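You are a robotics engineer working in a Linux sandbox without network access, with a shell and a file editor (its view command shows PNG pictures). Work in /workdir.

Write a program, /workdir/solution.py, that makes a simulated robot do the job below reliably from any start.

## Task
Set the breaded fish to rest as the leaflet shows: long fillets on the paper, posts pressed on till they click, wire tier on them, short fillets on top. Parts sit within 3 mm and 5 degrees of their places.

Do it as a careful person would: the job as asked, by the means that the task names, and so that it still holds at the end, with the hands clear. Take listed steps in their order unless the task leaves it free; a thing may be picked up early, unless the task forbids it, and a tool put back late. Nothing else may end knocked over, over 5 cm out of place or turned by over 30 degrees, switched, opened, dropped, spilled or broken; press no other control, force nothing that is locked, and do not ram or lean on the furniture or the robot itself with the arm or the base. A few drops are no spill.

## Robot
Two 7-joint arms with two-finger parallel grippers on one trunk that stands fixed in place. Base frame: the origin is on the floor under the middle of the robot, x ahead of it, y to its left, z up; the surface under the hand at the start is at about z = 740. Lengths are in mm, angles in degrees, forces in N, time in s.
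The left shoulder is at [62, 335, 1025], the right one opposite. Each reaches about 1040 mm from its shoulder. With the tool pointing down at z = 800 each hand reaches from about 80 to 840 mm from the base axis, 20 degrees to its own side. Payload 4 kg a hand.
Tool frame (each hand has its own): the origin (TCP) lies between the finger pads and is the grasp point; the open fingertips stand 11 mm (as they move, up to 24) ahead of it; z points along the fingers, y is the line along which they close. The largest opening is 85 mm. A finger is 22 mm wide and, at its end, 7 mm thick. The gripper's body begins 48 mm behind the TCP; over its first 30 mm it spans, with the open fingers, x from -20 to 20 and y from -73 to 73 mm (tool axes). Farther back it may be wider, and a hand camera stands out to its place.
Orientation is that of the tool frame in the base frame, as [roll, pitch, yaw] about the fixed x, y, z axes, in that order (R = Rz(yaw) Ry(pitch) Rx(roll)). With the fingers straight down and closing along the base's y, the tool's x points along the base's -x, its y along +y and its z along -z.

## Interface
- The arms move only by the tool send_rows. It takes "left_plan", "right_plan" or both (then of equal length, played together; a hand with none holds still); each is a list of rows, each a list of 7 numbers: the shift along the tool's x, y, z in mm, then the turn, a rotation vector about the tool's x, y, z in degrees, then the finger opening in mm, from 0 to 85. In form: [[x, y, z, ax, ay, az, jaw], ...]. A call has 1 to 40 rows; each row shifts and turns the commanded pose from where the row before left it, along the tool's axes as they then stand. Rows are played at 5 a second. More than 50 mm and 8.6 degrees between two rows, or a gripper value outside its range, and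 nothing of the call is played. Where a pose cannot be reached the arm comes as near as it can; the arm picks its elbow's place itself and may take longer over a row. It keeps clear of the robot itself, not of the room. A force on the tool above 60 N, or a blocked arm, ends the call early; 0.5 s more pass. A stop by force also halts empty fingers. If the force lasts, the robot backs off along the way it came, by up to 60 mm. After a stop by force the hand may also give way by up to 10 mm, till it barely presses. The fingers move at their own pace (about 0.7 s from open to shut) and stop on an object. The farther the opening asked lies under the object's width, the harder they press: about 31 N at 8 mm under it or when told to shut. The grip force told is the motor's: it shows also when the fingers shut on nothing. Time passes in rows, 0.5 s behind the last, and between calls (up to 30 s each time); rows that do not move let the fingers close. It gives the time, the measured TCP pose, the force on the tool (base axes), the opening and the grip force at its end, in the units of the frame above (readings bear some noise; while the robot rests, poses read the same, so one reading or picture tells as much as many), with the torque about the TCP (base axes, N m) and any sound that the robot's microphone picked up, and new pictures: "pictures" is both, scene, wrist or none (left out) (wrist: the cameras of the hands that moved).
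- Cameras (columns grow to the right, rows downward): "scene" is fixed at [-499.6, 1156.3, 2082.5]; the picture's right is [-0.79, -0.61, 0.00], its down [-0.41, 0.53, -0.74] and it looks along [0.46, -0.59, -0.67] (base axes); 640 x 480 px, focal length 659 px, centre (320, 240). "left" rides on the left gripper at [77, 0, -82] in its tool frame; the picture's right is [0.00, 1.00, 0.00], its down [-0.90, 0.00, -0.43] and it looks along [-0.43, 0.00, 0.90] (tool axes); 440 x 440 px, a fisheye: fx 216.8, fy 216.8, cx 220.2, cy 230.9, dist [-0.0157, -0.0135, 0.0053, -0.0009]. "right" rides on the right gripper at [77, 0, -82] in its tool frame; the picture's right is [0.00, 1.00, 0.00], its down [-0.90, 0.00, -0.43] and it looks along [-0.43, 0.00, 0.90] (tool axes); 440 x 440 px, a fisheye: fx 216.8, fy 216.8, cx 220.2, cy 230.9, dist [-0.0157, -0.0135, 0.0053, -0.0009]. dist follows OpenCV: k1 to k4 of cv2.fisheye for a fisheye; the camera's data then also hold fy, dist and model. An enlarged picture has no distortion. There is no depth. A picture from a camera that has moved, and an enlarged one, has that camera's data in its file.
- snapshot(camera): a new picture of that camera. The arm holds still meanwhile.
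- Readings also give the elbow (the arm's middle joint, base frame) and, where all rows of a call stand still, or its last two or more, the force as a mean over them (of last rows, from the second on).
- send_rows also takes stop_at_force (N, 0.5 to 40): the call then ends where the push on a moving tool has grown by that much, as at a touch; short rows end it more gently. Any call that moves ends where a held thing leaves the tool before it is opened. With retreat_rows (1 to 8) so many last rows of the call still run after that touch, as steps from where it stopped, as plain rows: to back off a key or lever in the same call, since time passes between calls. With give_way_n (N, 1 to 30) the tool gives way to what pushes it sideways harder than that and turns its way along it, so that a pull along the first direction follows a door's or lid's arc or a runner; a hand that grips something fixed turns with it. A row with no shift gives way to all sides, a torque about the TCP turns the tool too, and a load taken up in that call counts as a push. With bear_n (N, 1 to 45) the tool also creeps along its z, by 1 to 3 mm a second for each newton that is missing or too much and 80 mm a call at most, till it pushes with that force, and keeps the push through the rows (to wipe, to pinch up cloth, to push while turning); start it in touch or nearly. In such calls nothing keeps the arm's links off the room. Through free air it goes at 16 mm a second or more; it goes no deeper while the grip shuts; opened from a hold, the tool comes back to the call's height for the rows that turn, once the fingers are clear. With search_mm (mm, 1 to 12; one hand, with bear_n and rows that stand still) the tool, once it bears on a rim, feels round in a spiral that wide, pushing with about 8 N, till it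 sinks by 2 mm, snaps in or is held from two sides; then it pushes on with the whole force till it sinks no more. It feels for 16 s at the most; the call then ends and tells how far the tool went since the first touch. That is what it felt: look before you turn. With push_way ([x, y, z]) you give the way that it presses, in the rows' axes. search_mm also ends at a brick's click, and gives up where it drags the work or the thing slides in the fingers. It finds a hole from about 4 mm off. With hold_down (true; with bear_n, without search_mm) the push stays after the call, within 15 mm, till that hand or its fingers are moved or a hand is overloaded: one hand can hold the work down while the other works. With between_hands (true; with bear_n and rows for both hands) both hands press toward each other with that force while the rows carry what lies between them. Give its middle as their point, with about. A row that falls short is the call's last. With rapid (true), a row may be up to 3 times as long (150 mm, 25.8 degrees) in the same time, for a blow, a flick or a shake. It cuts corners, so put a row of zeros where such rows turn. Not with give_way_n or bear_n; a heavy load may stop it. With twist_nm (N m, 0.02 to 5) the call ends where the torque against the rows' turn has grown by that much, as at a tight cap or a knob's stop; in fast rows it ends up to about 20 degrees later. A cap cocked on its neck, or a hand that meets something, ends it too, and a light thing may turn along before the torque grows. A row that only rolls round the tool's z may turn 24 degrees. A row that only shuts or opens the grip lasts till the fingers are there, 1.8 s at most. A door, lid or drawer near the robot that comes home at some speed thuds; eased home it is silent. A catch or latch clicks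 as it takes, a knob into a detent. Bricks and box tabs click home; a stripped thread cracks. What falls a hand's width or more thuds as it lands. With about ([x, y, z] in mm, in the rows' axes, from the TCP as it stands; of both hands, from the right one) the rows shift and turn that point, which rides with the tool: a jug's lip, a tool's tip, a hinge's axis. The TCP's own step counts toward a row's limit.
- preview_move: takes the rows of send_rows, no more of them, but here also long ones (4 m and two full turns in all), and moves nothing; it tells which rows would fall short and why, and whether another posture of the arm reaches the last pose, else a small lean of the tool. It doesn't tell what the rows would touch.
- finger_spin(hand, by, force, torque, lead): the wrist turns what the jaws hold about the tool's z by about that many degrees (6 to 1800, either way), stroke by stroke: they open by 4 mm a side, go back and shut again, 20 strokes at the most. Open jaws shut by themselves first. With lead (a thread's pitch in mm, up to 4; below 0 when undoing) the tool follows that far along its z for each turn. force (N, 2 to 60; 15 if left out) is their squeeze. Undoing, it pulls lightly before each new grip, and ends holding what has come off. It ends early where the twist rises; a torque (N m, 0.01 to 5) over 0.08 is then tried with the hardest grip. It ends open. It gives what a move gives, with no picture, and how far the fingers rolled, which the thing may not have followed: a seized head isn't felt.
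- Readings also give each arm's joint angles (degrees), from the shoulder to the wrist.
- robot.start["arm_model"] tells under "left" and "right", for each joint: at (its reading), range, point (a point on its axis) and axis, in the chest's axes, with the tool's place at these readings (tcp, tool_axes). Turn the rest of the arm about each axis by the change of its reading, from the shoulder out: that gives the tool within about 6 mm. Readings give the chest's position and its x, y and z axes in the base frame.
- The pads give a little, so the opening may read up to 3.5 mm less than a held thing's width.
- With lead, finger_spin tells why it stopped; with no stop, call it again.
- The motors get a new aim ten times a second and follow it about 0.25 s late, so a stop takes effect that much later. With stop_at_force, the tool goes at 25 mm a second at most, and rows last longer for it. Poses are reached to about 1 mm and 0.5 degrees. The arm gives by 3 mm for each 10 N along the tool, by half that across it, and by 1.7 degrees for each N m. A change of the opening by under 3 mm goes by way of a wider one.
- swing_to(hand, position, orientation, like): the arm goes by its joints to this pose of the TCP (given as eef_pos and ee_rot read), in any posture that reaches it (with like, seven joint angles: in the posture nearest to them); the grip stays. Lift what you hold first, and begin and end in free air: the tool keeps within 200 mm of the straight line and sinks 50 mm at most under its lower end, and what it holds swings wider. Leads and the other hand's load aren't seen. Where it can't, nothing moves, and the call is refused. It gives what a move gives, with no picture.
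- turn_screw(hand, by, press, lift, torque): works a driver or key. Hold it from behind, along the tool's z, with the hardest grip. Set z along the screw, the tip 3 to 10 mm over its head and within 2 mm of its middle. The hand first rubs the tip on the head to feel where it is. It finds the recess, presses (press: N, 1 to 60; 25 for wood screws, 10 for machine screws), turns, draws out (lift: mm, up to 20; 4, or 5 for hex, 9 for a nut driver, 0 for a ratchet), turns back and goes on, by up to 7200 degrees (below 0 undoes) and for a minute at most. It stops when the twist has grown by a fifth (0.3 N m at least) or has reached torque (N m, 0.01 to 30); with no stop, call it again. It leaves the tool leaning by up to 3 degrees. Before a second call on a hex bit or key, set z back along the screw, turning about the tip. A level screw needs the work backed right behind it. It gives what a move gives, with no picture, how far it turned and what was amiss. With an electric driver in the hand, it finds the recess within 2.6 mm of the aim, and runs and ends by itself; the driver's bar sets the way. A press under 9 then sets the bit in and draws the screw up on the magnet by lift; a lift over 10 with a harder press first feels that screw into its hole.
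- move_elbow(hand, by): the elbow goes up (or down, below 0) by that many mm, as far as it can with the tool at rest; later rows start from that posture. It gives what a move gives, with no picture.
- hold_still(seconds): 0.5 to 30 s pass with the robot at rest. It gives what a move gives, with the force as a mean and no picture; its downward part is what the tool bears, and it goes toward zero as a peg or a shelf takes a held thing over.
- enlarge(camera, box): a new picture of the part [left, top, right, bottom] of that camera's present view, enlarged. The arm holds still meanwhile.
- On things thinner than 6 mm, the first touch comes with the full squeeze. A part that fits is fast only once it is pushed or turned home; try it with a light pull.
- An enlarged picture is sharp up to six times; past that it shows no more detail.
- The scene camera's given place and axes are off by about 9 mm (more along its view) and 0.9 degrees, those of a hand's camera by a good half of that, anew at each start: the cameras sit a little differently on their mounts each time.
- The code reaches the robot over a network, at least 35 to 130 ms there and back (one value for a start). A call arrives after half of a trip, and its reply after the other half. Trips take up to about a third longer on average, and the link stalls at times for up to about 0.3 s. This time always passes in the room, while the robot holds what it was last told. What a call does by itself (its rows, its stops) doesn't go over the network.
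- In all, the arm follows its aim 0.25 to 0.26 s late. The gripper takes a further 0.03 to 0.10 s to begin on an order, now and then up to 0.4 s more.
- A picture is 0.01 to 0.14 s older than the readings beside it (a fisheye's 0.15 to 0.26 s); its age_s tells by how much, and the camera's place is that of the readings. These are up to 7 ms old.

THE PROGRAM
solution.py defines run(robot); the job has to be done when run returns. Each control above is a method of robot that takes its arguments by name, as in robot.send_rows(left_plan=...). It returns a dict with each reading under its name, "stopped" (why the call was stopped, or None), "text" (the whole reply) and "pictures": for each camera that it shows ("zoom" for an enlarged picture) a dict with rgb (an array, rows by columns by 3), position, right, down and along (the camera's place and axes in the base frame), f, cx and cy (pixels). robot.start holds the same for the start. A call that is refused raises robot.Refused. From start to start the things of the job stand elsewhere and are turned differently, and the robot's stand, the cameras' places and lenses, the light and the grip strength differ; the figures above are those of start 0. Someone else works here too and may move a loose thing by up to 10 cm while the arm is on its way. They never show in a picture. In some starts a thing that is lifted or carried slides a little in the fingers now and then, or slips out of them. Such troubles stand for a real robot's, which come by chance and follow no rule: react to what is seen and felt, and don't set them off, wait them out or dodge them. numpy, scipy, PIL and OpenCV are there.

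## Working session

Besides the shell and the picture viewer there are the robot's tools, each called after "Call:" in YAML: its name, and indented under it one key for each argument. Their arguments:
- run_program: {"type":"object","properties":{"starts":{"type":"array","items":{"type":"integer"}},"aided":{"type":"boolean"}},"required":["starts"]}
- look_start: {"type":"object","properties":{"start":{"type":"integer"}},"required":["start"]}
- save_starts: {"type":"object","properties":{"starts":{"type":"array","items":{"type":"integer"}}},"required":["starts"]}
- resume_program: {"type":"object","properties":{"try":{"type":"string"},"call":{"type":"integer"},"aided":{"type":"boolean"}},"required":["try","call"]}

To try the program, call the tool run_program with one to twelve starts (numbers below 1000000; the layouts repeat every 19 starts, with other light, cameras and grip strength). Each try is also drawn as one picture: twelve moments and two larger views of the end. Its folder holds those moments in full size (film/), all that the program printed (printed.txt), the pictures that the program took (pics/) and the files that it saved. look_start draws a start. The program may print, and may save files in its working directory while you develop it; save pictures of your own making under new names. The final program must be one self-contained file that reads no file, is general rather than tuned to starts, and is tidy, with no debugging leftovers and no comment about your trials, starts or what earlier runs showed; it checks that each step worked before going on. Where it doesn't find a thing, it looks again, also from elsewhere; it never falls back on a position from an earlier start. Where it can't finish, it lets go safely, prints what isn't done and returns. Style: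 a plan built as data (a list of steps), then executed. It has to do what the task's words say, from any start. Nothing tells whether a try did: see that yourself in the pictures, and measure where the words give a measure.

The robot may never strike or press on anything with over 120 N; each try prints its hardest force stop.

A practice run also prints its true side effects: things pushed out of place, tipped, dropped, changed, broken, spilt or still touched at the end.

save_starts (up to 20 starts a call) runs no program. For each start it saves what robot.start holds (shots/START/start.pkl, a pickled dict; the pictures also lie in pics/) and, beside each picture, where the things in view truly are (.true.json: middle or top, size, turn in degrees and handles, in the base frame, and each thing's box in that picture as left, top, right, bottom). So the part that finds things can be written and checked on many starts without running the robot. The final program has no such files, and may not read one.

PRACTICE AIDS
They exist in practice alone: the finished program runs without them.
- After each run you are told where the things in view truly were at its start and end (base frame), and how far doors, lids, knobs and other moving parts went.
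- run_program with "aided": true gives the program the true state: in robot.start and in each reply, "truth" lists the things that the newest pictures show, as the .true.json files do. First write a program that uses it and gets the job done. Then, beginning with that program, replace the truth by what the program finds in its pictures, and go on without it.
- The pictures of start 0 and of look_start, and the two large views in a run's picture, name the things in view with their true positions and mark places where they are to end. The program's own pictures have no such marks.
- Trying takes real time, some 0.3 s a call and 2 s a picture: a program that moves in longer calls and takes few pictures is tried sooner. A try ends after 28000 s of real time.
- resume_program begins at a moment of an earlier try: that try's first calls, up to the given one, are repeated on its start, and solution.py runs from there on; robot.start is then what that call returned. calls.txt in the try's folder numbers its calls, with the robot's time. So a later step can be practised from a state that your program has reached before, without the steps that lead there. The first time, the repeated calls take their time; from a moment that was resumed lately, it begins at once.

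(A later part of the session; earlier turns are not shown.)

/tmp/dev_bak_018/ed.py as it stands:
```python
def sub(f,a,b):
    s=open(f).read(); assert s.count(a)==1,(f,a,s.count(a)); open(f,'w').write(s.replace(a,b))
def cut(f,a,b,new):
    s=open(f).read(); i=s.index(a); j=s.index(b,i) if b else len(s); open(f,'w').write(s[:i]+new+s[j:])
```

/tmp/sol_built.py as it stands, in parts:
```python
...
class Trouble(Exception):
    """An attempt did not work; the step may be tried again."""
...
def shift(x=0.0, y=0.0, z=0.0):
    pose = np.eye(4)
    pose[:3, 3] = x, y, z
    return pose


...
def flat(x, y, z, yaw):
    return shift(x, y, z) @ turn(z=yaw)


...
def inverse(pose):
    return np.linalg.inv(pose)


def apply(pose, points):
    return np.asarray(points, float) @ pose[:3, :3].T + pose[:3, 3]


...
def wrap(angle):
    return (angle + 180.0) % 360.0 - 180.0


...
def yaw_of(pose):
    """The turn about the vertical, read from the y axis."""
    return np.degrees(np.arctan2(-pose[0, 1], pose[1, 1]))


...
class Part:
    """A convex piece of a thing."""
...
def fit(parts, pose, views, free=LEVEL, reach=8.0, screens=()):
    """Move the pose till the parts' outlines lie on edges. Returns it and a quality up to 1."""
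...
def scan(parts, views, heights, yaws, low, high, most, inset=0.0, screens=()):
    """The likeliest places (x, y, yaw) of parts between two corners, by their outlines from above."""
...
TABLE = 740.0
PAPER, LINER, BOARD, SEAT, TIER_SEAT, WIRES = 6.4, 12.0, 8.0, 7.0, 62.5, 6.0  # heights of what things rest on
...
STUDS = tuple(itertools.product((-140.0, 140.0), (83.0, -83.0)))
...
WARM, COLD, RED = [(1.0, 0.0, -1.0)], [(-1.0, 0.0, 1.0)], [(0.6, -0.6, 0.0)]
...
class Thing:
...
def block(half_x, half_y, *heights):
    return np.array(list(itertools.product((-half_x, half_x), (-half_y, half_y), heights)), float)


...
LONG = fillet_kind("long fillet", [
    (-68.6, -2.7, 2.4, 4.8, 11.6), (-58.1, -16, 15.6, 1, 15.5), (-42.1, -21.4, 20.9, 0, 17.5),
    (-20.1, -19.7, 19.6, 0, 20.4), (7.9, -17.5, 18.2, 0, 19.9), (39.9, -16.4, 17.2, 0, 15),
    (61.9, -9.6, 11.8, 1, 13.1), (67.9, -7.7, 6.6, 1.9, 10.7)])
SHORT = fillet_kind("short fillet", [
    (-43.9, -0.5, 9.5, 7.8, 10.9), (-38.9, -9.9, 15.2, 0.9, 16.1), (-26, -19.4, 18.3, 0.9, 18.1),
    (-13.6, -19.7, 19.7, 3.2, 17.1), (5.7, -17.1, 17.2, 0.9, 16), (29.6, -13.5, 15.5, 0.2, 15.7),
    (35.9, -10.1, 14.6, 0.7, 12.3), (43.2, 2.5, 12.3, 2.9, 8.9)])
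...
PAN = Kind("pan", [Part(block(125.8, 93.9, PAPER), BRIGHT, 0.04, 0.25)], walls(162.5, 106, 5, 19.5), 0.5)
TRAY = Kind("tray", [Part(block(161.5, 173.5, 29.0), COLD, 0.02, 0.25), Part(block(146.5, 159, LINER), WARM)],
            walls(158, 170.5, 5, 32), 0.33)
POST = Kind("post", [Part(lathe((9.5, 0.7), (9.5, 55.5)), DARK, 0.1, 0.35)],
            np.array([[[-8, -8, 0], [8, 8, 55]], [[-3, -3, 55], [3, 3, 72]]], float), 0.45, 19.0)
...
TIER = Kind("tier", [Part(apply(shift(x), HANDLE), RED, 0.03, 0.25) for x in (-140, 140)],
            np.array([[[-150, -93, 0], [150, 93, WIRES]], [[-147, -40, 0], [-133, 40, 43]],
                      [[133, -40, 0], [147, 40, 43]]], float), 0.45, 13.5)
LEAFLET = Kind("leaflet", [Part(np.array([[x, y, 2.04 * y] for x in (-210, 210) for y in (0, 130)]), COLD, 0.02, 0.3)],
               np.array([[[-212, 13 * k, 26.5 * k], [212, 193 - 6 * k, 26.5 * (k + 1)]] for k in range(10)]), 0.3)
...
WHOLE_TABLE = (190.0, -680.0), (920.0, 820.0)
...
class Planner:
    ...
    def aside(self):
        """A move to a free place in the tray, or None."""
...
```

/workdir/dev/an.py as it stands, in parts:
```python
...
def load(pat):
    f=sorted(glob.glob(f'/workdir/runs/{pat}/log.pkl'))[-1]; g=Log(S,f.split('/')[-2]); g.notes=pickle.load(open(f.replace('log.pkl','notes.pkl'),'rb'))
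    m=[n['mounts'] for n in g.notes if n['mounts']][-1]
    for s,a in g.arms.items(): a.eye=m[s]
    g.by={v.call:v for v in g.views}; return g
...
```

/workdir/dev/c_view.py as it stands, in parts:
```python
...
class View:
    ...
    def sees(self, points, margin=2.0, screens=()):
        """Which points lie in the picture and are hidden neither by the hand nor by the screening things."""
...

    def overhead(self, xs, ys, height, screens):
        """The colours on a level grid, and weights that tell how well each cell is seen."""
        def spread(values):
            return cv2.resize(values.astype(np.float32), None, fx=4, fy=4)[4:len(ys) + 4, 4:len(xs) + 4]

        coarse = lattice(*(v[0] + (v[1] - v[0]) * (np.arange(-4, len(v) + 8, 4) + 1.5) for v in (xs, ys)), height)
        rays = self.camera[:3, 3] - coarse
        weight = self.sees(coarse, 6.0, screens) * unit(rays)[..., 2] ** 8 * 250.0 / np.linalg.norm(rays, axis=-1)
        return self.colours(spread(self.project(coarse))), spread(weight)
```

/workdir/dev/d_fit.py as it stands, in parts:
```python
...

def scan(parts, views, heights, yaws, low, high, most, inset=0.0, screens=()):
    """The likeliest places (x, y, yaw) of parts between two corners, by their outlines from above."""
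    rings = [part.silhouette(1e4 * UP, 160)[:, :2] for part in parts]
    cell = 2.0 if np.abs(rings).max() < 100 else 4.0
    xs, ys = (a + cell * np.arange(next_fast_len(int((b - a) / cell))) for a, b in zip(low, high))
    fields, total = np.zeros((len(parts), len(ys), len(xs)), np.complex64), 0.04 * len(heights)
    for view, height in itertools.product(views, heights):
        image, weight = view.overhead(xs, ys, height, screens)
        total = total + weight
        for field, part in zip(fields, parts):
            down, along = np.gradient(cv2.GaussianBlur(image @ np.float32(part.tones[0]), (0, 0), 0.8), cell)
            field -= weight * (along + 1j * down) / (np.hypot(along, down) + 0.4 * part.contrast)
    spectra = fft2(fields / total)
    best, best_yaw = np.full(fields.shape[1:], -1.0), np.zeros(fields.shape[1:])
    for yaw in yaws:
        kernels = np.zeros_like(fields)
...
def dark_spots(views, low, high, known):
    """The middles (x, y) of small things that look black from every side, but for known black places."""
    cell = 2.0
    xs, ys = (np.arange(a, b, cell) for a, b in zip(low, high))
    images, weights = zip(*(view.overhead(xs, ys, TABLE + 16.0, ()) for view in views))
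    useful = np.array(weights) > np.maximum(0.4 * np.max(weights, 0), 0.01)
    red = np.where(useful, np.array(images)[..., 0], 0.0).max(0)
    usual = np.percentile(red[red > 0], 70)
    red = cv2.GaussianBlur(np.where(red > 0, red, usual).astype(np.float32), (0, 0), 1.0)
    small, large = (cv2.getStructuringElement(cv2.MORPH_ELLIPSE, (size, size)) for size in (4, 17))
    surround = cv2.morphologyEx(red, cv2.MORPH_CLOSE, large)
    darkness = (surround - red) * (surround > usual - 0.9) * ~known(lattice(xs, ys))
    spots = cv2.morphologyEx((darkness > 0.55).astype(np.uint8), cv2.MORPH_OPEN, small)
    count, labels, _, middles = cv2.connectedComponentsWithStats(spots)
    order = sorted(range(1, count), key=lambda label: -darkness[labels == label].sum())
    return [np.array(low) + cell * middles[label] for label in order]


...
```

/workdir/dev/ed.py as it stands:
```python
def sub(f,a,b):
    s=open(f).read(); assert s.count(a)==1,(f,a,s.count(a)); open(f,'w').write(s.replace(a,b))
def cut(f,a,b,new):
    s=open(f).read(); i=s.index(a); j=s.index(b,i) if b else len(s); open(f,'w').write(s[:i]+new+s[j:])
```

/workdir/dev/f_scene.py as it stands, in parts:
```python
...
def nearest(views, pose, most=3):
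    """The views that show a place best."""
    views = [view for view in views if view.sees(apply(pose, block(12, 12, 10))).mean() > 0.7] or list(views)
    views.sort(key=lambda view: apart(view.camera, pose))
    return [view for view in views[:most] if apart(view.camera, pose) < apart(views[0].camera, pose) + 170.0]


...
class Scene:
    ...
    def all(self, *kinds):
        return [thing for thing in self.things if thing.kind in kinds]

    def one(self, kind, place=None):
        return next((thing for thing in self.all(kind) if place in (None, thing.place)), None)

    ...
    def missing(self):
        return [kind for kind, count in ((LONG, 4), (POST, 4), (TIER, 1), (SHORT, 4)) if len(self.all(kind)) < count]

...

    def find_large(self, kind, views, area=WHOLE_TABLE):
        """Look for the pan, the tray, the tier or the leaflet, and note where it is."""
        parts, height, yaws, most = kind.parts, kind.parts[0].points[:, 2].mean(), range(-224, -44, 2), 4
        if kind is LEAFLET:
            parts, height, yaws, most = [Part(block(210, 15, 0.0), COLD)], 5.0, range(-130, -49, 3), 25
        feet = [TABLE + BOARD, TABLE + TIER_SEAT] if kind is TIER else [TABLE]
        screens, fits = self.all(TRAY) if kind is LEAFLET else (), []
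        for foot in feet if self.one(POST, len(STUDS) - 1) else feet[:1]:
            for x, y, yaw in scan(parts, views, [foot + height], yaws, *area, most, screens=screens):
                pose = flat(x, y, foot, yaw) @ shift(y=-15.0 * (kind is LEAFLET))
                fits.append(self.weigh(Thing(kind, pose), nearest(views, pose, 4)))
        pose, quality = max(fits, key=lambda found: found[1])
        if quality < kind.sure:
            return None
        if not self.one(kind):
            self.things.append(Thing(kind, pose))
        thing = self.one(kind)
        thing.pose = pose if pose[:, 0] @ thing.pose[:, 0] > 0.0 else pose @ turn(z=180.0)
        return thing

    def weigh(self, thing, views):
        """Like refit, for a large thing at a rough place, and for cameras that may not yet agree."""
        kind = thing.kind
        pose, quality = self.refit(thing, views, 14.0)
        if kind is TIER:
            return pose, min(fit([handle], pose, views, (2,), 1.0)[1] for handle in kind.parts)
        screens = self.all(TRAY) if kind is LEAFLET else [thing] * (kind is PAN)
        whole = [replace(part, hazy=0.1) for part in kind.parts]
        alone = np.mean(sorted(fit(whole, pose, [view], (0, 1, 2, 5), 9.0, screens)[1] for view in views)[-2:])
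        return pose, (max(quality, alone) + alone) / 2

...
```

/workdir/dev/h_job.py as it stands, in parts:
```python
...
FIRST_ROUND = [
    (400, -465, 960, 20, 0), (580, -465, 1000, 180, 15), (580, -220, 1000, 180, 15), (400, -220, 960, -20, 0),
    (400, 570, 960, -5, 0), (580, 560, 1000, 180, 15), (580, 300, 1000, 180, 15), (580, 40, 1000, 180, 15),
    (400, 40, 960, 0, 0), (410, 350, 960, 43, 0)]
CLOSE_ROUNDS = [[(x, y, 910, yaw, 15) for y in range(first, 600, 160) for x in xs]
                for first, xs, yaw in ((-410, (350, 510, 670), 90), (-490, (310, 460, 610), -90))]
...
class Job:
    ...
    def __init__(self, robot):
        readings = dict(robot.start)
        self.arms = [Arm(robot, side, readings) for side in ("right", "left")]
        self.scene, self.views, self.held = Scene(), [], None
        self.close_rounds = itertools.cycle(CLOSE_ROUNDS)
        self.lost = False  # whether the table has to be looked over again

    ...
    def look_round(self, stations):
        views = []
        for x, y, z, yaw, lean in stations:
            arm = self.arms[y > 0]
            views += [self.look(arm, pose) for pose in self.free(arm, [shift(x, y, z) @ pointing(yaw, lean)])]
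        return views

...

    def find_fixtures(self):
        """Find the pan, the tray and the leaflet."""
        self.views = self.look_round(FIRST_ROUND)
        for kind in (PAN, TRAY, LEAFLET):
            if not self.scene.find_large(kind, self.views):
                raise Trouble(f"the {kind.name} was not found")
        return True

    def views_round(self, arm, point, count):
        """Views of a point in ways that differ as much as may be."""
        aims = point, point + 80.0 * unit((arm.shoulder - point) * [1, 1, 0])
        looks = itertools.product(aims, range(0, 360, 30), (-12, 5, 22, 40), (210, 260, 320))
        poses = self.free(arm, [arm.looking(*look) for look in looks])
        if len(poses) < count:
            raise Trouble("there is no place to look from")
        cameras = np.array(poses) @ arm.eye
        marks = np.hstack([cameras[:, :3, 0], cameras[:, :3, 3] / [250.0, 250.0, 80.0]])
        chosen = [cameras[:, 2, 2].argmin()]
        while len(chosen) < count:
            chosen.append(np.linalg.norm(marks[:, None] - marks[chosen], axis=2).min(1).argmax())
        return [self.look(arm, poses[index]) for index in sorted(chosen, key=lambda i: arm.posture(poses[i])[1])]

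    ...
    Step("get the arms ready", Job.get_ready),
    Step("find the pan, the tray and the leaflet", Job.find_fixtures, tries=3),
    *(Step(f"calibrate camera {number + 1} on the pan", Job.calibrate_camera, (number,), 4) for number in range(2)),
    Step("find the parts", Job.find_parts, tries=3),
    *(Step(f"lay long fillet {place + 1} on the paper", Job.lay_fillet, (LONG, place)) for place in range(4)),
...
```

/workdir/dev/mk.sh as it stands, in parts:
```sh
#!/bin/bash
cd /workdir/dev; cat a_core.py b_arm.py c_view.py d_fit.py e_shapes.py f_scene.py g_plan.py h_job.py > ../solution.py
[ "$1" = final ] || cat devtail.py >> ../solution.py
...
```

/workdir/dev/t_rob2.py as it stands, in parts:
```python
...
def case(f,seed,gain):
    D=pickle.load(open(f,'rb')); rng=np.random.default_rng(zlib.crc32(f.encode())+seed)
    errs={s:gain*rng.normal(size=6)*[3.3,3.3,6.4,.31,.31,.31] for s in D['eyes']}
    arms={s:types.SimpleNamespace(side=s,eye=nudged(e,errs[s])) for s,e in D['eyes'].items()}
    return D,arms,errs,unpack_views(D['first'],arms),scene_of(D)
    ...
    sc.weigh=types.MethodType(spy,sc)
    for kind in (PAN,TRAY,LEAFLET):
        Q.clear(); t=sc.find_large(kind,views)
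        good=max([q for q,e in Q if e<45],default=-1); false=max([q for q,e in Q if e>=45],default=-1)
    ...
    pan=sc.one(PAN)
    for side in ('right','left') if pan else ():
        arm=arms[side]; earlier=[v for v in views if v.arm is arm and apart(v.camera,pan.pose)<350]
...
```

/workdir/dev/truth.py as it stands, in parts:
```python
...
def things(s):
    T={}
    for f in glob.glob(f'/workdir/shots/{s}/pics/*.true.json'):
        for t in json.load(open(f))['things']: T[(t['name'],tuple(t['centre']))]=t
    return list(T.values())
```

```bash
cd /workdir/dev; export OMP_NUM_THREADS=1 OPENBLAS_NUM_THREADS=1; python3 - <<'EOF'
from ed import *
sub('f_scene.py','''        for foot in feet if self.one(POST, len(STUDS) - 1) else feet[:1]:
            for x, y, yaw in scan(parts, views, [foot + height], yaws, *area, most, screens=screens):
                pose = flat(x, y, foot, yaw) @ shift(y=-15.0 * (kind is LEAFLET))
''','''        for foot in feet if self.one(POST, len(STUDS) - 1) else feet[:1]:
            places = scan(parts, views, [foot + height], yaws, *area, most, screens=screens)
            for view, rise in itertools.product(views, (-14.0, 0.0, 14.0)) if kind is PAN else ():
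                places += scan(parts, [view], [foot + height + rise], yaws[::2], *area, 1)
            for x, y, yaw in places:
                pose = flat(x, y, foot, yaw) @ shift(y=-15.0 * (kind is LEAFLET))
''')
sub('f_scene.py','''        alone = np.mean(sorted(fit(whole, pose, [view], (0, 1, 2, 5), 9.0, screens)[1] for view in views)[-2:])
''','''        starts = [fit(whole, pose, [view], (0, 1, 2, 5), 20.0, screens)[0] for view in views]
        fits = [fit(whole, start, [view], (0, 1, 2, 5), 7.0, screens)[1] for start, view in zip(starts, views)]
        alone = np.mean(sorted(fits)[-2:])
''')
sub('t_rob2.py',"for kind in (PAN,TRAY,LEAFLET):\n        Q.clear(); t=sc.find_large(kind,views)","for kind in (PAN,LEAFLET):\n        Q.clear(); t0=time.time(); t=sc.find_large(kind,views); s+=f' {time.time()-t0:.0f}s'")
sub('t_rob2.py',"if pan else ():","if pan and len(sys.argv)>4 else ():")
EOF
(timeout 570 python3 -u t_rob2.py 0 0 1.8 > /tmp/r0.txt &  timeout 570 python3 -u t_rob2.py 1 0 1.8 > /tmp/r1.txt; wait); cat /tmp/r0.txt /tmp/r1.txt | cut -c4-150
```

```text
_start58 16s | pan 0.73/0.28 20 5s | leaflet 0.73/0.28 26
_start71 15s | pan 0.76/0.50 10 5s | leaflet 0.72/0.46 10
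_start79 14s | pan 0.74/0.38 7 4s | leaflet 0.73/0.06 32
_start82 12s | pan 0.79/0.28 4 5s | leaflet 0.75/0.22 6
_start100 16s | pan 0.78/0.52 17 5s | leaflet 0.73/0.17 18
_start103 15s | pan 0.74/0.49 9 5s | leaflet 0.74/0.51 11
_start105 17s | pan 0.72/0.33 2 5s | leaflet 0.74/0.19 26
_start108 18s | pan 0.80/0.57 8 5s | leaflet 0.78/0.38 11
_start112 16s | pan 0.76/0.36 3 4s | leaflet 0.76/0.16 18
_start95 20s | pan 0.79/0.46 8 4s | leaflet 0.77/0.20 11
_start104 16s | pan 0.73/0.44 15 4s | leaflet 0.61/0.32 22
_start116 18s | pan 0.76/0.44 5 4s | leaflet 0.68/0.22 14
_start119 19s | pan 0.76/0.61 10 5s | leaflet 0.71/0.16 14
_start127 17s | pan 0.76/0.38 9 4s | leaflet 0.80/0.28 14
_start116 16s | pan 0.76/0.47 13 4s | leaflet 0.68/0.33 18
_start220 14s | pan 0.78/0.41 3 4s | leaflet 0.72/0.41 5
_start223 17s | pan 0.82/0.44 9 5s | leaflet 0.76/0.47 9
_start225 14s | pan 0.79/0.49 16 4s | leaflet 0.75/0.19 12
_start227 14s | pan 0.76/0.45 13 4s | leaflet 0.70/0.40 12
_start65 16s | pan 0.75/0.36 10 5s | leaflet 0.76/0.12 8
_start74 16s | pan 0.73/0.40 16 4s | leaflet 0.75/0.42 16
_start80 15s | pan 0.79/0.41 25 5s | leaflet 0.64/0.39 40
_start91 15s | pan 0.75/0.54 20 5s | leaflet 0.66/0.49 17
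_start102 14s | pan 0.73/0.45 13 4s | leaflet 0.59/0.09 23
_start104 15s | pan 0.73/0.44 7 4s | leaflet 0.62/0.22 12
_start106 20s | pan 0.78/0.50 15 5s | leaflet 0.77/0.32 3
_start111 19s | pan 0.81/0.41 8 4s | leaflet 0.75/0.17 8
_start113 18s | pan 0.79/0.34 8 4s | leaflet 0.66/0.23 9
_start96 17s | pan 0.76/0.38 10 5s | leaflet 0.79/0.59 11
_start114 15s | pan 0.80/0.31 11 5s | leaflet 0.81/0.24 11
_start118 17s | pan 0.76/0.30 18 5s | leaflet 0.68/0.37 23
_start122 17s | pan 0.74/0.39 4 5s | leaflet 0.76/0.46 9
_start129 16s | pan 0.79/0.39 5 4s | leaflet 0.69/0.32 12
_start127 16s | pan 0.78/0.29 9 4s | leaflet 0.80/0.34 4
_start222 14s | pan 0.80/0.48 9 4s | leaflet 0.78/0.31 9
_start224 14s | pan 0.80/0.39 16 5s | leaflet 0.67/0.29 19
_start226 14s | pan 0.73/0.54 10 4s | leaflet 0.72/0.10 21
```

```bash
cd /workdir/dev; export OMP_NUM_THREADS=1 OPENBLAS_NUM_THREADS=1; python3 - <<'EOF'
from ed import *
sub('f_scene.py','''            for view, rise in itertools.product(views, (-14.0, 0.0, 14.0)) if kind is PAN else ():
                places += scan(parts, [view], [foot + height + rise], yaws[::2], *area, 1)
''','''            for view in views if kind is PAN else ():  # till the cameras are calibrated, their views may not agree
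                places += scan(parts, [view], foot + height + np.array([-12.0, 0.0, 12.0]), yaws, *area, 1)
''')
sub('f_scene.py','''        return [kind for kind, count in ((LONG, 4), (POST, 4), (TIER, 1), (SHORT, 4)) if len(self.all(kind)) < count]''',
'''        counts = {TRAY: 1, LONG: 4, POST: 4, TIER: 1, SHORT: 4}
        return [kind for kind, count in counts.items() if len(self.all(kind)) < count]''')
cut('h_job.py','    def find_fixtures(self):','    def views_round(','''    def find_fixtures(self):
        """Find the pan and the leaflet, roughly; where that fails, the next try looks from a little aside."""
        self.views = self.look_round(np.add(FIRST_ROUND, next(self.sidesteps)))
        for kind in (PAN, LEAFLET):
            if not self.scene.find_large(kind, self.views):
                raise Trouble(f"the {kind.name} was not found")
        self.scene.one(LEAFLET).pose @= shift(y=-15.0)  # a margin, till the cameras are calibrated
        return True

''')
sub('h_job.py','''        self.close_rounds = itertools.cycle(CLOSE_ROUNDS)
''','''        self.sidesteps, self.close_rounds = itertools.cycle(SIDESTEPS), itertools.cycle(CLOSE_ROUNDS)
''')
sub('h_job.py','''CLOSE_ROUNDS = [''','''SIDESTEPS = [(0, 0, 0, 0, 0), (-30, 70, 20, 0, 0), (-30, 140, -10, 0, 0)]
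CLOSE_ROUNDS = [''')
sub('h_job.py','"find the pan, the tray and the leaflet"','"find the pan and the leaflet"')
sub('h_job.py','"find the parts"','"find the tray and the parts"')
sub('h_job.py','arm = self.arms[y > 0]','arm = self.arms[int(y > 0)]')
sub('h_job.py',"self.scene.one(LEAFLET).pose @= shift(y=-15.0)  # a margin, till the cameras are calibrated","leaflet = self.scene.one(LEAFLET)\n        leaflet.pose = leaflet.pose @ shift(y=-15.0)  # a margin, till the cameras are calibrated")
sub('t_rob2.py',"for kind in (PAN,LEAFLET):","for kind in (PAN,LEAFLET) if gain else (PAN,TRAY,LEAFLET,TIER):")
EOF
cat > t_sum.py <<'EOF'
import re,sys,collections,numpy as np
T=open('/tmp/r0.txt').read()+open('/tmp/r1.txt').read(); R=collections.defaultdict(list)
for l in T.splitlines():
    if re.search('MISSED|WRONG|DISAGREE|BADCAL|Error',l): print(l)
    for k,a,b,e in re.findall(r'\| (\w+) (-?[\d.]+)/(-?[\d.]+) (\d+)',l): R[k].append((float(a),float(b),float(e),l[:12]))
for k,v in R.items():
    a=np.array([x[:3] for x in v]); print(k,len(v),'good',np.sort(a[:,0])[:4],'false',np.sort(a[:,1])[-4:],'margin',np.sort(a[:,0]-a[:,1])[:4].round(2),v[np.argmin(a[:,0]-a[:,1])][3],'err',np.sort(a[:,2])[-3:])
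EOF
(timeout 570 python3 -u t_rob2.py 0 1 2.0 c > /tmp/r0.txt &  timeout 570 python3 -u t_rob2.py 1 1 2.0 c > /tmp/r1.txt; wait); head -1 /tmp/r0.txt; python3 t_sum.py
```

```text
015_start58 10s | pan 0.76/0.37 13 5s | leaflet 0.56/0.38 15 | r 12>0.1 | l 17>0.0
016_start106 8s | pan 0.78/0.38 3 4s | leaflet -1.00/0.20 MISSED | r 25>0.0 | l 11>0.0
017_start118 8s | pan 0.75/0.44 18 5s | leaflet -1.00/0.12 MISSED | r 11>0.7 | l 27>0.0
019_start226 8s | pan 0.35/0.37 MISSED 4s | leaflet 0.70/0.29 4
pan 36 good [0.69 0.7  0.72 0.72] false [0.52 0.54 0.55 0.63] margin [0.13 0.18 0.21 0.25] 019_start127 err [23. 27. 30.]
leaflet 35 good [0.56 0.59 0.61 0.63] false [0.54 0.55 0.56 0.58] margin [0.17 0.18 0.2  0.2 ] 017_start122 err [31. 31. 31.]
```

```bash
cd /workdir/dev; export OMP_NUM_THREADS=1 OPENBLAS_NUM_THREADS=1; (timeout 570 python3 -u t_rob2.py 0 1 0 > /tmp/r0.txt &  timeout 570 python3 -u t_rob2.py 1 1 0 > /tmp/r1.txt; wait); head -1 /tmp/r0.txt; python3 t_sum.py
```

```text
015_start58 8s | pan 0.73/0.38 0 2s | tray 0.63/0.14 0 5s | leaflet 0.73/0.43 0 2s | tier 0.72/0.00 0
pan 37 good [0.69 0.7  0.72 0.72] false [0.46 0.47 0.48 0.48] margin [0.29 0.29 0.3  0.3 ] 016_start105 err [0. 0. 1.]
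tray 37 good [0.52 0.56 0.56 0.57] false [0.18 0.2  0.2  0.2 ] margin [0.39 0.41 0.43 0.45] 019_start227 err [1. 1. 2.]
leaflet 37 good [0.64 0.64 0.66 0.67] false [0.45 0.46 0.49 0.51] margin [0.19 0.21 0.25 0.26] 019_start224 err [16. 21. 21.]
tier 37 good [0.65 0.65 0.66 0.67] false [0.04 0.04 0.05 0.06] margin [0.62 0.63 0.63 0.64] 016_start105 err [ 1.  3. 10.]
```

```bash
cd /workdir/dev; export OMP_NUM_THREADS=1 OPENBLAS_NUM_THREADS=1; cat > t_rob3.py <<'EOF'
from t_rob2 import *
part,seed,gain=int(sys.argv[1]),int(sys.argv[2]),float(sys.argv[3])
for f in sorted(glob.glob('/tmp/rob/*.pkl'))[part::2]:
    D,arms,errs,views,true=case(f,seed,gain); L=true.one(LEAFLET); n=int(f.split('start')[1][:-4])
    T=[t for t in things(n%19) if 'leaflet' in t['name']]
    e=(apply(inverse(L.pose),T[0]['centre']).round(),round(wrap(yaw_of(L.pose)-T[0]['yaw']))) if T else None
    parts=[Part(block(210,15,0.0),COLD)]; yaws=range(-130,-49,3)
    def hit(p):
        d=apply(inverse(L.pose),[p[0],p[1],TABLE]); return abs(d[0])<35 and abs(d[1]-15)<25 and abs(wrap(p[2]-yaw_of(L.pose)))<8
    r=[i for i,p in enumerate(scan(parts,views,[TABLE+5],yaws,*WHOLE_TABLE,60)) if hit(p)]
    per=[i for i,v in enumerate(views) if hit(scan(parts,[v],TABLE+5+np.array([-12,0,12]),yaws,*WHOLE_TABLE,1)[0])]
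    print(os.path.basename(f)[4:-4],n%19,r[:2],per,e)
EOF
(timeout 570 python3 -u t_rob3.py 0 1 2 > /tmp/r0.txt &  timeout 570 python3 -u t_rob3.py 1 1 2 > /tmp/r1.txt; wait); cat /tmp/r0.txt /tmp/r1.txt | sort -k2 -n | sed 's/array//'
```

```text
start114 0 [0] [6, 7] (([ -0.,  95., 133.]), 0)
start95 0 [0, 4] [6, 7] (([  0.,  96., 133.]), 0)
start58 1 [6, 13] [] None
start96 1 [7, 15] [] None
start116 2 [0, 1] [7] None
start116 2 [0, 1] [7] None
start79 3 [2, 15] [7] None
start118 4 [] [] None
start80 4 [5] [7] None
start100 5 [2, 20] [7] (([  1.,  95., 133.]), 0)
start119 5 [0] [2, 7] (([  0.,  96., 133.]), 0)
start82 6 [0, 6] [6, 7] None
start102 7 [13] [] None
start103 8 [0, 7] [6] None
start122 8 [] [] None
start65 8 [0, 13] [] None
start104 9 [0] [6] None
start104 9 [1, 14] [6] None
start105 10 [7, 13] [] None
start106 11 [35] [7] None
start220 11 [3, 10] [] None
start108 13 [0, 4] [6, 7] None
start127 13 [0, 4] [6, 7] None
start127 13 [0, 6] [7] None
start222 13 [0, 2] [6, 7] None
start223 14 [11, 26] [] None
start71 14 [5, 8] [6, 7] None
start129 15 [] [7] None
start224 15 [22] [7] None
start91 15 [2, 8] [7] None
start111 16 [0, 2] [6, 7] (([  0.,  95., 133.]), 0)
start225 16 [0] [6, 7] (([  0.,  96., 133.]), 0)
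start112 17 [2, 7] [7] None
start226 17 [5, 8] [] None
start74 17 [3, 7] [] None
start113 18 [0, 1] [7] None
start227 18 [0, 2] [6, 7] None
```

```bash
cd /workdir/dev; export OMP_NUM_THREADS=1 OPENBLAS_NUM_THREADS=1; cat > t_rob3.py <<'EOF'
from t_rob2 import *
part,seed,gain=int(sys.argv[1]),int(sys.argv[2]),float(sys.argv[3])
for f in sorted(glob.glob('/tmp/rob/*.pkl'))[part::2]:
    D,arms,errs,views,true=case(f,seed,gain); L=true.one(LEAFLET); n=int(f.split('start')[1][:-4])
    yaws=range(-130,-49,3); area=(true.one(PAN).pose[0,3]+60,-680),(1000,820); out=[]
    def hit(p,b):
        d=apply(inverse(L.pose),[p[0],p[1],TABLE]); return abs(d[0])<35 and abs(d[1]-b)<25 and abs(wrap(p[2]-yaw_of(L.pose)))<8
    for b,hs in ((15,[5]),(15,[-7,5,17]),(25,[0,15,30]),(40,[0,20,40])):
        r=[i for i,p in enumerate(scan([Part(block(210,b,0.0),COLD)],views,TABLE+np.array(hs),yaws,*area,60)) if hit(p,b)]; out.append(r[0] if r else 99)
    print(n%19,*out,round(L.pose[0,3]-true.one(PAN).pose[0,3]))
EOF
(timeout 570 python3 -u t_rob3.py 0 1 2 > /tmp/r0.txt &  timeout 570 python3 -u t_rob3.py 1 1 2 > /tmp/r1.txt; wait); cat /tmp/r0.txt /tmp/r1.txt | sort -n | tr '\n' ';'
```

```text
0 0 0 0 0 246;0 0 0 0 0 246;1 6 7 0 99 246;1 7 10 0 5 245;2 0 0 0 0 237;2 0 0 0 0 239;3 2 5 0 10 191;4 34 24 99 99 236;4 5 6 0 6 236;5 0 0 0 2 285;5 0 0 2 7 285;6 0 3 0 6 245;7 10 12 0 8 215;8 0 0 0 2 199;8 0 0 0 5 200;8 99 4 0 7 200;9 0 1 0 13 220;9 2 4 0 99 219;10 7 8 0 4 230;11 15 16 4 8 224;11 2 5 0 7 223;13 0 0 0 0 303;13 0 0 0 1 303;13 0 0 0 2 303;13 0 1 0 1 303;14 5 6 0 0 294;14 8 13 0 1 295;15 2 5 0 3 209;15 9 10 0 2 209;15 9 99 99 99 210;16 0 0 0 0 241;16 0 0 0 0 241;17 2 4 0 4 249;17 3 5 0 10 250;17 5 6 0 2 248;18 0 0 0 7 189;18 0 0 0 7 189;
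```

```bash
cd /workdir/dev; export OMP_NUM_THREADS=1 OPENBLAS_NUM_THREADS=1; python3 - <<'EOF'
from ed import *
cut('f_scene.py','    def find_large(','        pose, quality = max(fits, key','''    def rough_poses(self, kind, views, area):
        """Where outlines from above suggest the pan, the tray, the tier or the leaflet."""
        if kind is LEAFLET:
            strip, behind = Part(block(210, 25, 0.0), COLD), (self.one(PAN).pose[0, 3] + 60.0, area[0][1])
            places = scan([strip], views, TABLE + np.array([0, 15, 30]), range(-130, -49, 3), behind, area[1], 25)
            return [flat(x, y, TABLE, yaw) @ shift(y=-20.0) for x, y, yaw in places]
        feet = [TABLE + BOARD] + [TABLE + TIER_SEAT] * bool(self.one(POST, len(STUDS) - 1)) if kind is TIER else [TABLE]
        height, yaws, poses = kind.parts[0].points[:, 2].mean(), range(-224, -44, 2), []
        for foot in feet:
            places = scan(kind.parts, views, [foot + height], yaws, *area, 4)
            for view in views if kind is PAN else ():  # till the cameras are calibrated, their views may not agree
                places += scan(kind.parts, [view], foot + height + np.array([-12, 0, 12]), yaws, *area, 1)
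            poses += [flat(x, y, foot, yaw) for x, y, yaw in places]
        return poses

    def find_large(self, kind, views, area=WHOLE_TABLE):
        """Look for the pan, the tray, the tier or the leaflet, and note where it is."""
        fits = [self.weigh(Thing(kind, pose), nearest(views, pose, 4)) for pose in self.rough_poses(kind, views, area)]
''')
sub('d_fit.py','most, inset=0.0, screens=()):','most, inset=0.0):')
sub('d_fit.py','view.overhead(xs, ys, height, screens)','view.overhead(xs, ys, height)')
sub('d_fit.py','view.overhead(xs, ys, TABLE + 16.0, ())','view.overhead(xs, ys, TABLE + 16.0)')
sub('c_view.py','def overhead(self, xs, ys, height, screens):','def overhead(self, xs, ys, height):')
sub('c_view.py','self.sees(coarse, 6.0, screens)','self.sees(coarse, 6.0)')
EOF
(timeout 570 python3 -u t_rob2.py 0 1 2.0 > /tmp/r0.txt &  timeout 570 python3 -u t_rob2.py 1 1 2.0 > /tmp/r1.txt; wait); python3 t_sum.py
```

```text
017_start118 8s | pan 0.75/0.44 18 5s | leaflet 0.41/0.41 77 WRONG
pan 36 good [0.69 0.7  0.72 0.72] false [0.52 0.54 0.55 0.63] margin [0.13 0.18 0.21 0.25] 019_start127 err [23. 27. 30.]
leaflet 36 good [0.41 0.56 0.59 0.61] false [0.47 0.54 0.56 0.57] margin [0.   0.17 0.18 0.21] 017_start118 err [31. 35. 77.]Traceback (most recent call last):
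  File "/workdir/dev/t_rob2.py", line 22, in <module>
    Q.clear(); t0=time.time(); t=sc.find_large(kind,views); s+=f' {time.time()-t0:.0f}s'
                                 ~~~~~~~~~~~~~^^^^^^^^^^^^
  File "/tmp/sol_built.py", line 843, in find_large
    fits = [self.weigh(Thing(kind, pose), nearest(views, pose, 4)) for pose in self.rough_poses(kind, views, area)]
                                                                               ~~~~~~~~~~~~~~~~^^^^^^^^^^^^^^^^^^^
  File "/tmp/sol_built.py", line 829, in rough_poses
    strip, behind = Part(block(210, 25, 0.0), COLD), (self.one(PAN).pose[0, 3] + 60.0, area[0][1])
                                                      ^^^^^^^^^^^^^^^^^^
AttributeError: 'NoneType' object has no attribute 'pose'
```

```bash
cd /workdir/dev; export OMP_NUM_THREADS=1 OPENBLAS_NUM_THREADS=1; (timeout 570 python3 -u t_rob2.py 0 2 1.5 > /tmp/r0.txt &  timeout 570 python3 -u t_rob2.py 1 2 1.5 > /tmp/r1.txt; wait); python3 t_sum.py
```

```text
pan 20 good [0.72 0.72 0.73 0.73] false [0.5  0.5  0.54 0.63] margin [0.09 0.21 0.26 0.26] 017_start104 err [16. 17. 34.]
leaflet 20 good [0.63 0.68 0.68 0.72] false [0.45 0.51 0.53 0.74] margin [0.   0.21 0.23 0.26] 016_start105 err [26. 30. 31.]Traceback (most recent call last):
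  File "/workdir/dev/t_rob2.py", line 22, in <module>
    Q.clear(); t0=time.time(); t=sc.find_large(kind,views); s+=f' {time.time()-t0:.0f}s'
                                 ~~~~~~~~~~~~~^^^^^^^^^^^^
  File "/tmp/sol_built.py", line 843, in find_large
    fits = [self.weigh(Thing(kind, pose), nearest(views, pose, 4)) for pose in self.rough_poses(kind, views, area)]
                                                                               ~~~~~~~~~~~~~~~~^^^^^^^^^^^^^^^^^^^
  File "/tmp/sol_built.py", line 829, in rough_poses
    strip, behind = Part(block(210, 25, 0.0), COLD), (self.one(PAN).pose[0, 3] + 60.0, area[0][1])
                                                      ^^^^^^^^^^^^^^^^^^
AttributeError: 'NoneType' object has no attribute 'pose'
```

```bash
cd /workdir/dev; export OMP_NUM_THREADS=1 OPENBLAS_NUM_THREADS=1; (timeout 570 python3 -u t_rob2.py 0 1 0 > /tmp/r0.txt &  timeout 570 python3 -u t_rob2.py 1 1 0 > /tmp/r1.txt; wait); python3 t_sum.py
```

```text
pan 37 good [0.69 0.7  0.72 0.72] false [0.46 0.47 0.48 0.48] margin [0.29 0.29 0.3  0.3 ] 016_start105 err [0. 0. 1.]
tray 37 good [0.52 0.56 0.56 0.57] false [0.18 0.2  0.2  0.2 ] margin [0.39 0.41 0.43 0.45] 019_start227 err [1. 1. 2.]
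leaflet 37 good [0.64 0.64 0.66 0.67] false [0.51 0.53 0.55 0.62] margin [0.15 0.16 0.19 0.2 ] 016_start102 err [17. 21. 24.]
tier 37 good [0.65 0.65 0.66 0.67] false [0.04 0.04 0.05 0.06] margin [0.62 0.63 0.63 0.64] 016_start105 err [ 1.  3. 10.]
```

```bash
cd /workdir/dev; export OMP_NUM_THREADS=1 OPENBLAS_NUM_THREADS=1; python3 show.py 019_start224 notes 150 520 | grep -v "side_views\|views_round" | cut -c1-190 | head -90
```

```text
155 t368 let_go [1] -> 
157  watch long fillet moved [ 0.1 -0.1  0. ] -0.1 err [-0.1 -0.2 -0.1] -0.0 q 0.92 0.39
157  lay_fillet ['long fillet', 1] -> True
157  choose long fillet at [ 641. -167.  752.] right jaw 58.0 lean 0 cost 1.2 
160  watch long fillet moved [-0.7 -0.1  0. ] 0.6 err [-0.1  0.1  0.5] 0.1 q 0.72 0.30
162  watch long fillet moved [0.  0.1 0. ] -0.1 err [-0.   0.2  0.5] 0.0 q 0.75 0.18
167 t390 take [] -> True
172 t398 lay_fillet ['long fillet', 2] -> raised Trouble('dropped on purpose')
172 t398 recover [] -> 
208  take_stock [('pa', 594, 155), ('tr', 560, -198), ('le', 803, 50), ('lo', 590, 245), ('lo', 594, 185), ('ti', 620, 577), ('lo', 599, 32), ('lo', 592, -398), ('sh', 421, -101), ('sh', 393
208  find_parts [] -> True
208  choose long fillet at [ 592. -398.  740.] right jaw 47.0 lean 0 cost 4.4 
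211  watch long fillet moved [-0.5 -0.2  0. ] -0.4 err [0.5 0.2 0.5] 0.3 q 0.72 0.54
213  watch long fillet moved [0.  0.2 0. ] -0.2 err [0.5 0.4 0.5] 0.1 q 0.72 0.57
218 t526 take [] -> True
219 t528 lay_fillet ['long fillet', 2] -> raised Trouble('the right arm was stopped: stopped in row 9 (right hand): the held thing left the tool; the commanded pose is now the measured one')
219 t528 recover [] -> 
255  take_stock [('pa', 594, 155), ('tr', 560, -199), ('le', 803, 50), ('lo', 590, 245), ('lo', 594, 185), ('ti', 621, 577), ('lo', 598, 32), ('sh', 421, -101), ('lo', 624, -415), ('sh', 451
255  find_parts [] -> True
255  choose long fillet at [ 624. -415.  740.] right jaw 58.0 lean 0 cost 1.2 
258  watch long fillet moved [0.5 0.9 0. ] 0.0 err [0.3 0.1 0.5] -0.5 q 0.74 0.33
260  watch long fillet moved [-0.5  0.3  0. ] 0.0 err [-0.1  0.4  0.5] -0.5 q 0.76 0.35
265 t656 take [] -> True
269  see_load long fillet load [-13.    0.4  25. ] err [-0.1  0.2 -0.1] -0.3 q 0.74 0.81
269  check_stand err [-0.   0.1  0.5] 0.5 calls (269, 269) q 0.74 0.81
271  see_load long fillet load [-12.9   0.4  25. ] err [-0.3  0.2 -0.3] -0.3 q 0.92
277 t677 let_go [2] -> 
279  watch long fillet moved [0. 1. 0.] -0.1 err [ 0.3  0.2 -0.1] -0.4 q 0.91 0.45
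279  lay_fillet ['long fillet', 2] -> True
279  choose long fillet at [598.  32. 746.] right jaw 0.0 lean 0 cost 65.0 NOT FINAL
283  watch long fillet moved [1.  0.9 0. ] 0.1 err [ 0.1  0.5 -0.1] 0.0 q 0.89 0.51
285  watch long fillet moved [-0.2 -0.1  0. ] -0.2 err [-0.1  0.4 -0.1] -0.2 q 0.91 0.64
292  watch long fillet moved [ 0.6 -1.6  0. ] -0.0 err [-0.1 -0.2 -0.1] -0.2 q 0.90 0.67
292  drag [] -> 
292  lay_fillet ['long fillet', 3] -> False
292  choose long fillet at [616.  47. 746.] right jaw 58.0 lean 0 cost 0.0 
294  watch long fillet moved [0.1 0.2 0. ] 0.0 err [ 0.  -0.  -0.1] -0.2 q 0.90 0.63
296  watch long fillet moved [-0.3 -0.1  0. ] 0.1 err [-0.2 -0.1 -0.1] -0.0 q 0.92 0.43
301 t711 take [] -> True
303  see_load long fillet load [-1.   0.3 25.8] err [-0.1  0.4 -0.1] 0.7 q 0.69 0.86
303  check_stand err [0.  0.1 0.5] 0.5 calls (303, 303) q 0.69 0.86
305  see_load long fillet load [-1.   0.3 25.8] err [0.2 0.3 0.4] 0.5 q 0.92
311 t724 let_go [3] -> 
313  watch long fillet moved [0.5 0.1 0. ] -0.1 err [ 0.1 -0.2 -0.1] 0.4 q 0.91 0.45
313  lay_fillet ['long fillet', 3] -> True
319  check_stand err [0.  0.1 0.5] 0.5 calls (319, 319) q 0.84 0.87 0.57
319  lay_fillet ['long fillet', 0] -> True
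319  lay_fillet ['long fillet', 1] -> True
319  lay_fillet ['long fillet', 2] -> True
319  lay_fillet ['long fillet', 3] -> True
319  check_fillets ['long fillet'] -> True
319  make_room [] -> True
319  choose post at [739. 319. 740.] left jaw 48.0 lean 0 cost 0.7 
323  watch post moved [-0.1 -0.2  0. ] 0.0 err [-0.5 -0.3  0. ]  q 0.72
325  watch post moved [-0.2 -0.   0. ] 0.0 err [-0.7 -0.3  0. ]  q 0.78 0.74 0.74
330 t762 take [] -> True
332  see_load post load [ 1.3  0.1 46.3] err [-0.2  0.1  0.1]  q 0.73 0.83
332  check_stand err [0.  0.1 0.5] 0.5 calls (332, 332) q 0.73 0.83
338 t778 push_home [] -> True
341 t782 let_go [0] -> 
341 t782 press_post [0] -> True
341 t782 choose post at [407. 273. 740.] left jaw 48.0 lean 0 cost 1.0 
343  watch post moved [ 0.  -0.3  0. ] 0.0 err [-0.1 -0.6  0. ]  q 0.75
345  watch post moved [-0.2  0.1  0. ] 0.0 err [-0.3 -0.5  0. ]  q 0.81 0.77 0.77
350 t796 take [] -> True
352  see_load post load [-0.6  0.1 48.5] err [-0.2 -1.5  1.7]  q 0.71 0.83
352  check_stand err [-0.   0.1  0.5] 0.5 calls (352, 352) q 0.71 0.83
358 t811 push_home [] -> True
361 t817 let_go [1] -> 
361 t817 press_post [1] -> True
361 t817 choose post at [380. 346. 743.] left jaw 48.0 lean 0 cost 4.5 
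363  watch post moved [ 0.7 -0.3  0. ] 0.0 err [ 0.5 -0.7  3. ]  q 0.72
365  watch post moved [ 0.3 -0.4  0. ] 0.0 err [ 0.9 -1.1  3. ]  q 0.77 0.75 0.76
370 t830 take [] -> True
372  see_load post load [-0.9  0.2 48. ] err [-0.4  0.6 -0.5]  q 0.66 0.81
372  check_stand err [-0.   0.1  0.5] 0.5 calls (372, 372) q 0.66 0.81
378 t846 push_home [] -> True
381 t851 let_go [2] -> 
381 t851 press_post [2] -> True
381 t851 choose post at [368. 417. 740.] left jaw 48.0 lean 0 cost 4.3 
383  watch post moved [-0.1 -0.1  0. ] 0.0 err [-0.4 -0.5  0. ]  q 0.69
385  watch post moved [0.  0.3 0. ] 0.0 err [-0.4 -0.3  0. ]  q 0.76 0.71 0.71
390 t866 take [] -> True
392  see_load post load [ 0.2  0.4 48.1] err [-0.2  0.4  0.1]  tilt 1/0 q 0.69 0.83
392  check_stand err [-0.1  0.1  0.5] 0.5 calls (392, 392) q 0.69 0.83
398 t882 push_home [] -> True
401 t887 let_go [3] -> 
401 t887 press_post [3] -> True
409  check_stand err [-0.1  0.1  0.5] 0.5 calls (409, 409) q 0.84 0.89 0.49
409  lay_fillet ['long fillet', 0] -> True
```

```bash
cd /workdir/dev; export OMP_NUM_THREADS=1 OPENBLAS_NUM_THREADS=1; python3 show.py 019_start224 notes 410 470 | grep -v "side_views\|views_round" | cut -c1-170 | head -24; python3 show.py 019_start224 calls 420 452 | cut -c1-260 | tail -22; python3 - <<'EOF'
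from an import *
g=load('019_start224'); print([v.call for v in g.views if 420<v.call<460])
EOF
```

```text
416  watch tier moved [ 0.  -0.3  0. ] -0.0 err [ 0.4 -0.4  0.5] -0.3 q 0.78
418  watch tier moved [-0.5  0.5  0. ] -0.1 err [-0.1  0.1  0.5] -0.4 q 0.88 0.81
423 t925 take [] -> True
433  see_load tier load [  0.5 137.5  55.1] err [-12.6  -0.1  57.2] 0.6 tilt 19/0 q 0.24
436  see_load tier load [  0.5 137.5  55.1] err [-10.2  -0.8  50.5] 0.6 tilt 17/0 q 0.14
442 t955 let_go [0] -> 
444  seat_tier [] -> raised Lost('a tier is not where it was')
444  recover [] -> 
431 send r 4 {} [610.0, -98.4, 1019.7] [179.7, -55.0, 93.1] F [-0.6, -0.1, -0.3] w 85.0
432 snapshot right
433 snapshot left
434 send l 6 {} [588.9, 298.9, 887.3] [177.2, 0.0, 2.4] F [-1.0, 5.4, 0.6] w 14.8
435 snapshot right
436 snapshot left
437 send l 3 {} [589.2, 301.0, 881.5] [177.1, -0.2, 2.3] F [0.8, 9.9, 2.4] w 14.8
438 send l 3 {} [589.2, 300.8, 881.4] [177.4, -0.4, 2.4] F [0.9, 15.1, 10.0] w 14.8
439 send l 4 {} [589.7, 300.7, 881.2] [177.4, -0.4, 2.3] F [-2.4, 19.3, 21.0] w 14.8
440 send l 8 {'stop_at_force': 6.0} [589.9, 301.2, 881.3] [177.8, -0.3, 2.1] F [-1.0, 1.2, 0.1] w 14.8 stopped in row 3 (left hand): the force on the tool changed by as much as was asked; the commanded pose now lies on the row's line, as far along as the tool 
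441 send l 1 {} [590.0, 300.5, 880.5] [177.3, -0.5, 2.1] F [0.7, -0.2, 0.6] w 34.0
442 send l 8 {} [590.3, 301.0, 930.5] [177.3, -0.5, 2.1] F [0.5, -0.9, -0.5] w 34.0
443 snapshot right
444 snapshot left
445 send l 14 {} [310.6, 588.9, 939.2] [179.7, -0.1, 0.4] F [-0.6, 0.2, -0.1] w 34.0
446 send r 40 {} [487.9, -311.8, 985.2] [-166.7, 19.1, -51.9] F [-0.2, -0.6, 0.3] w 85.0
447 send r 28 {} [400.8, -462.3, 960.8] [179.4, 0.1, -158.0] F [0.4, 0.2, -0.1] w 85.0
448 move r 0 {'hand': 'right', 'by': 300.0} [401.1, -462.3, 961.2] [179.5, 0.1, -157.9] F [-0.7, 0.5, -1.3] w 85.0
449 send r 4 {} [399.5, -465.1, 959.6] [-180.0, 0.2, -159.8] F [-1.0, -0.4, 0.5] w 85.0
450 snapshot right
451 send r 40 {} [579.5, -465.6, 999.9] [-180.0, -14.9, -0.2] F [0.7, -0.4, -0.1] w 85.0
452 send r 1 {} [579.5, -465.7, 999.8] [-180.0, -15.0, -0.2] F [-0.2, -0.3, 0.6] w 85.0
[426, 432, 433, 435, 436, 443, 444, 450, 453, 455, 457]
```

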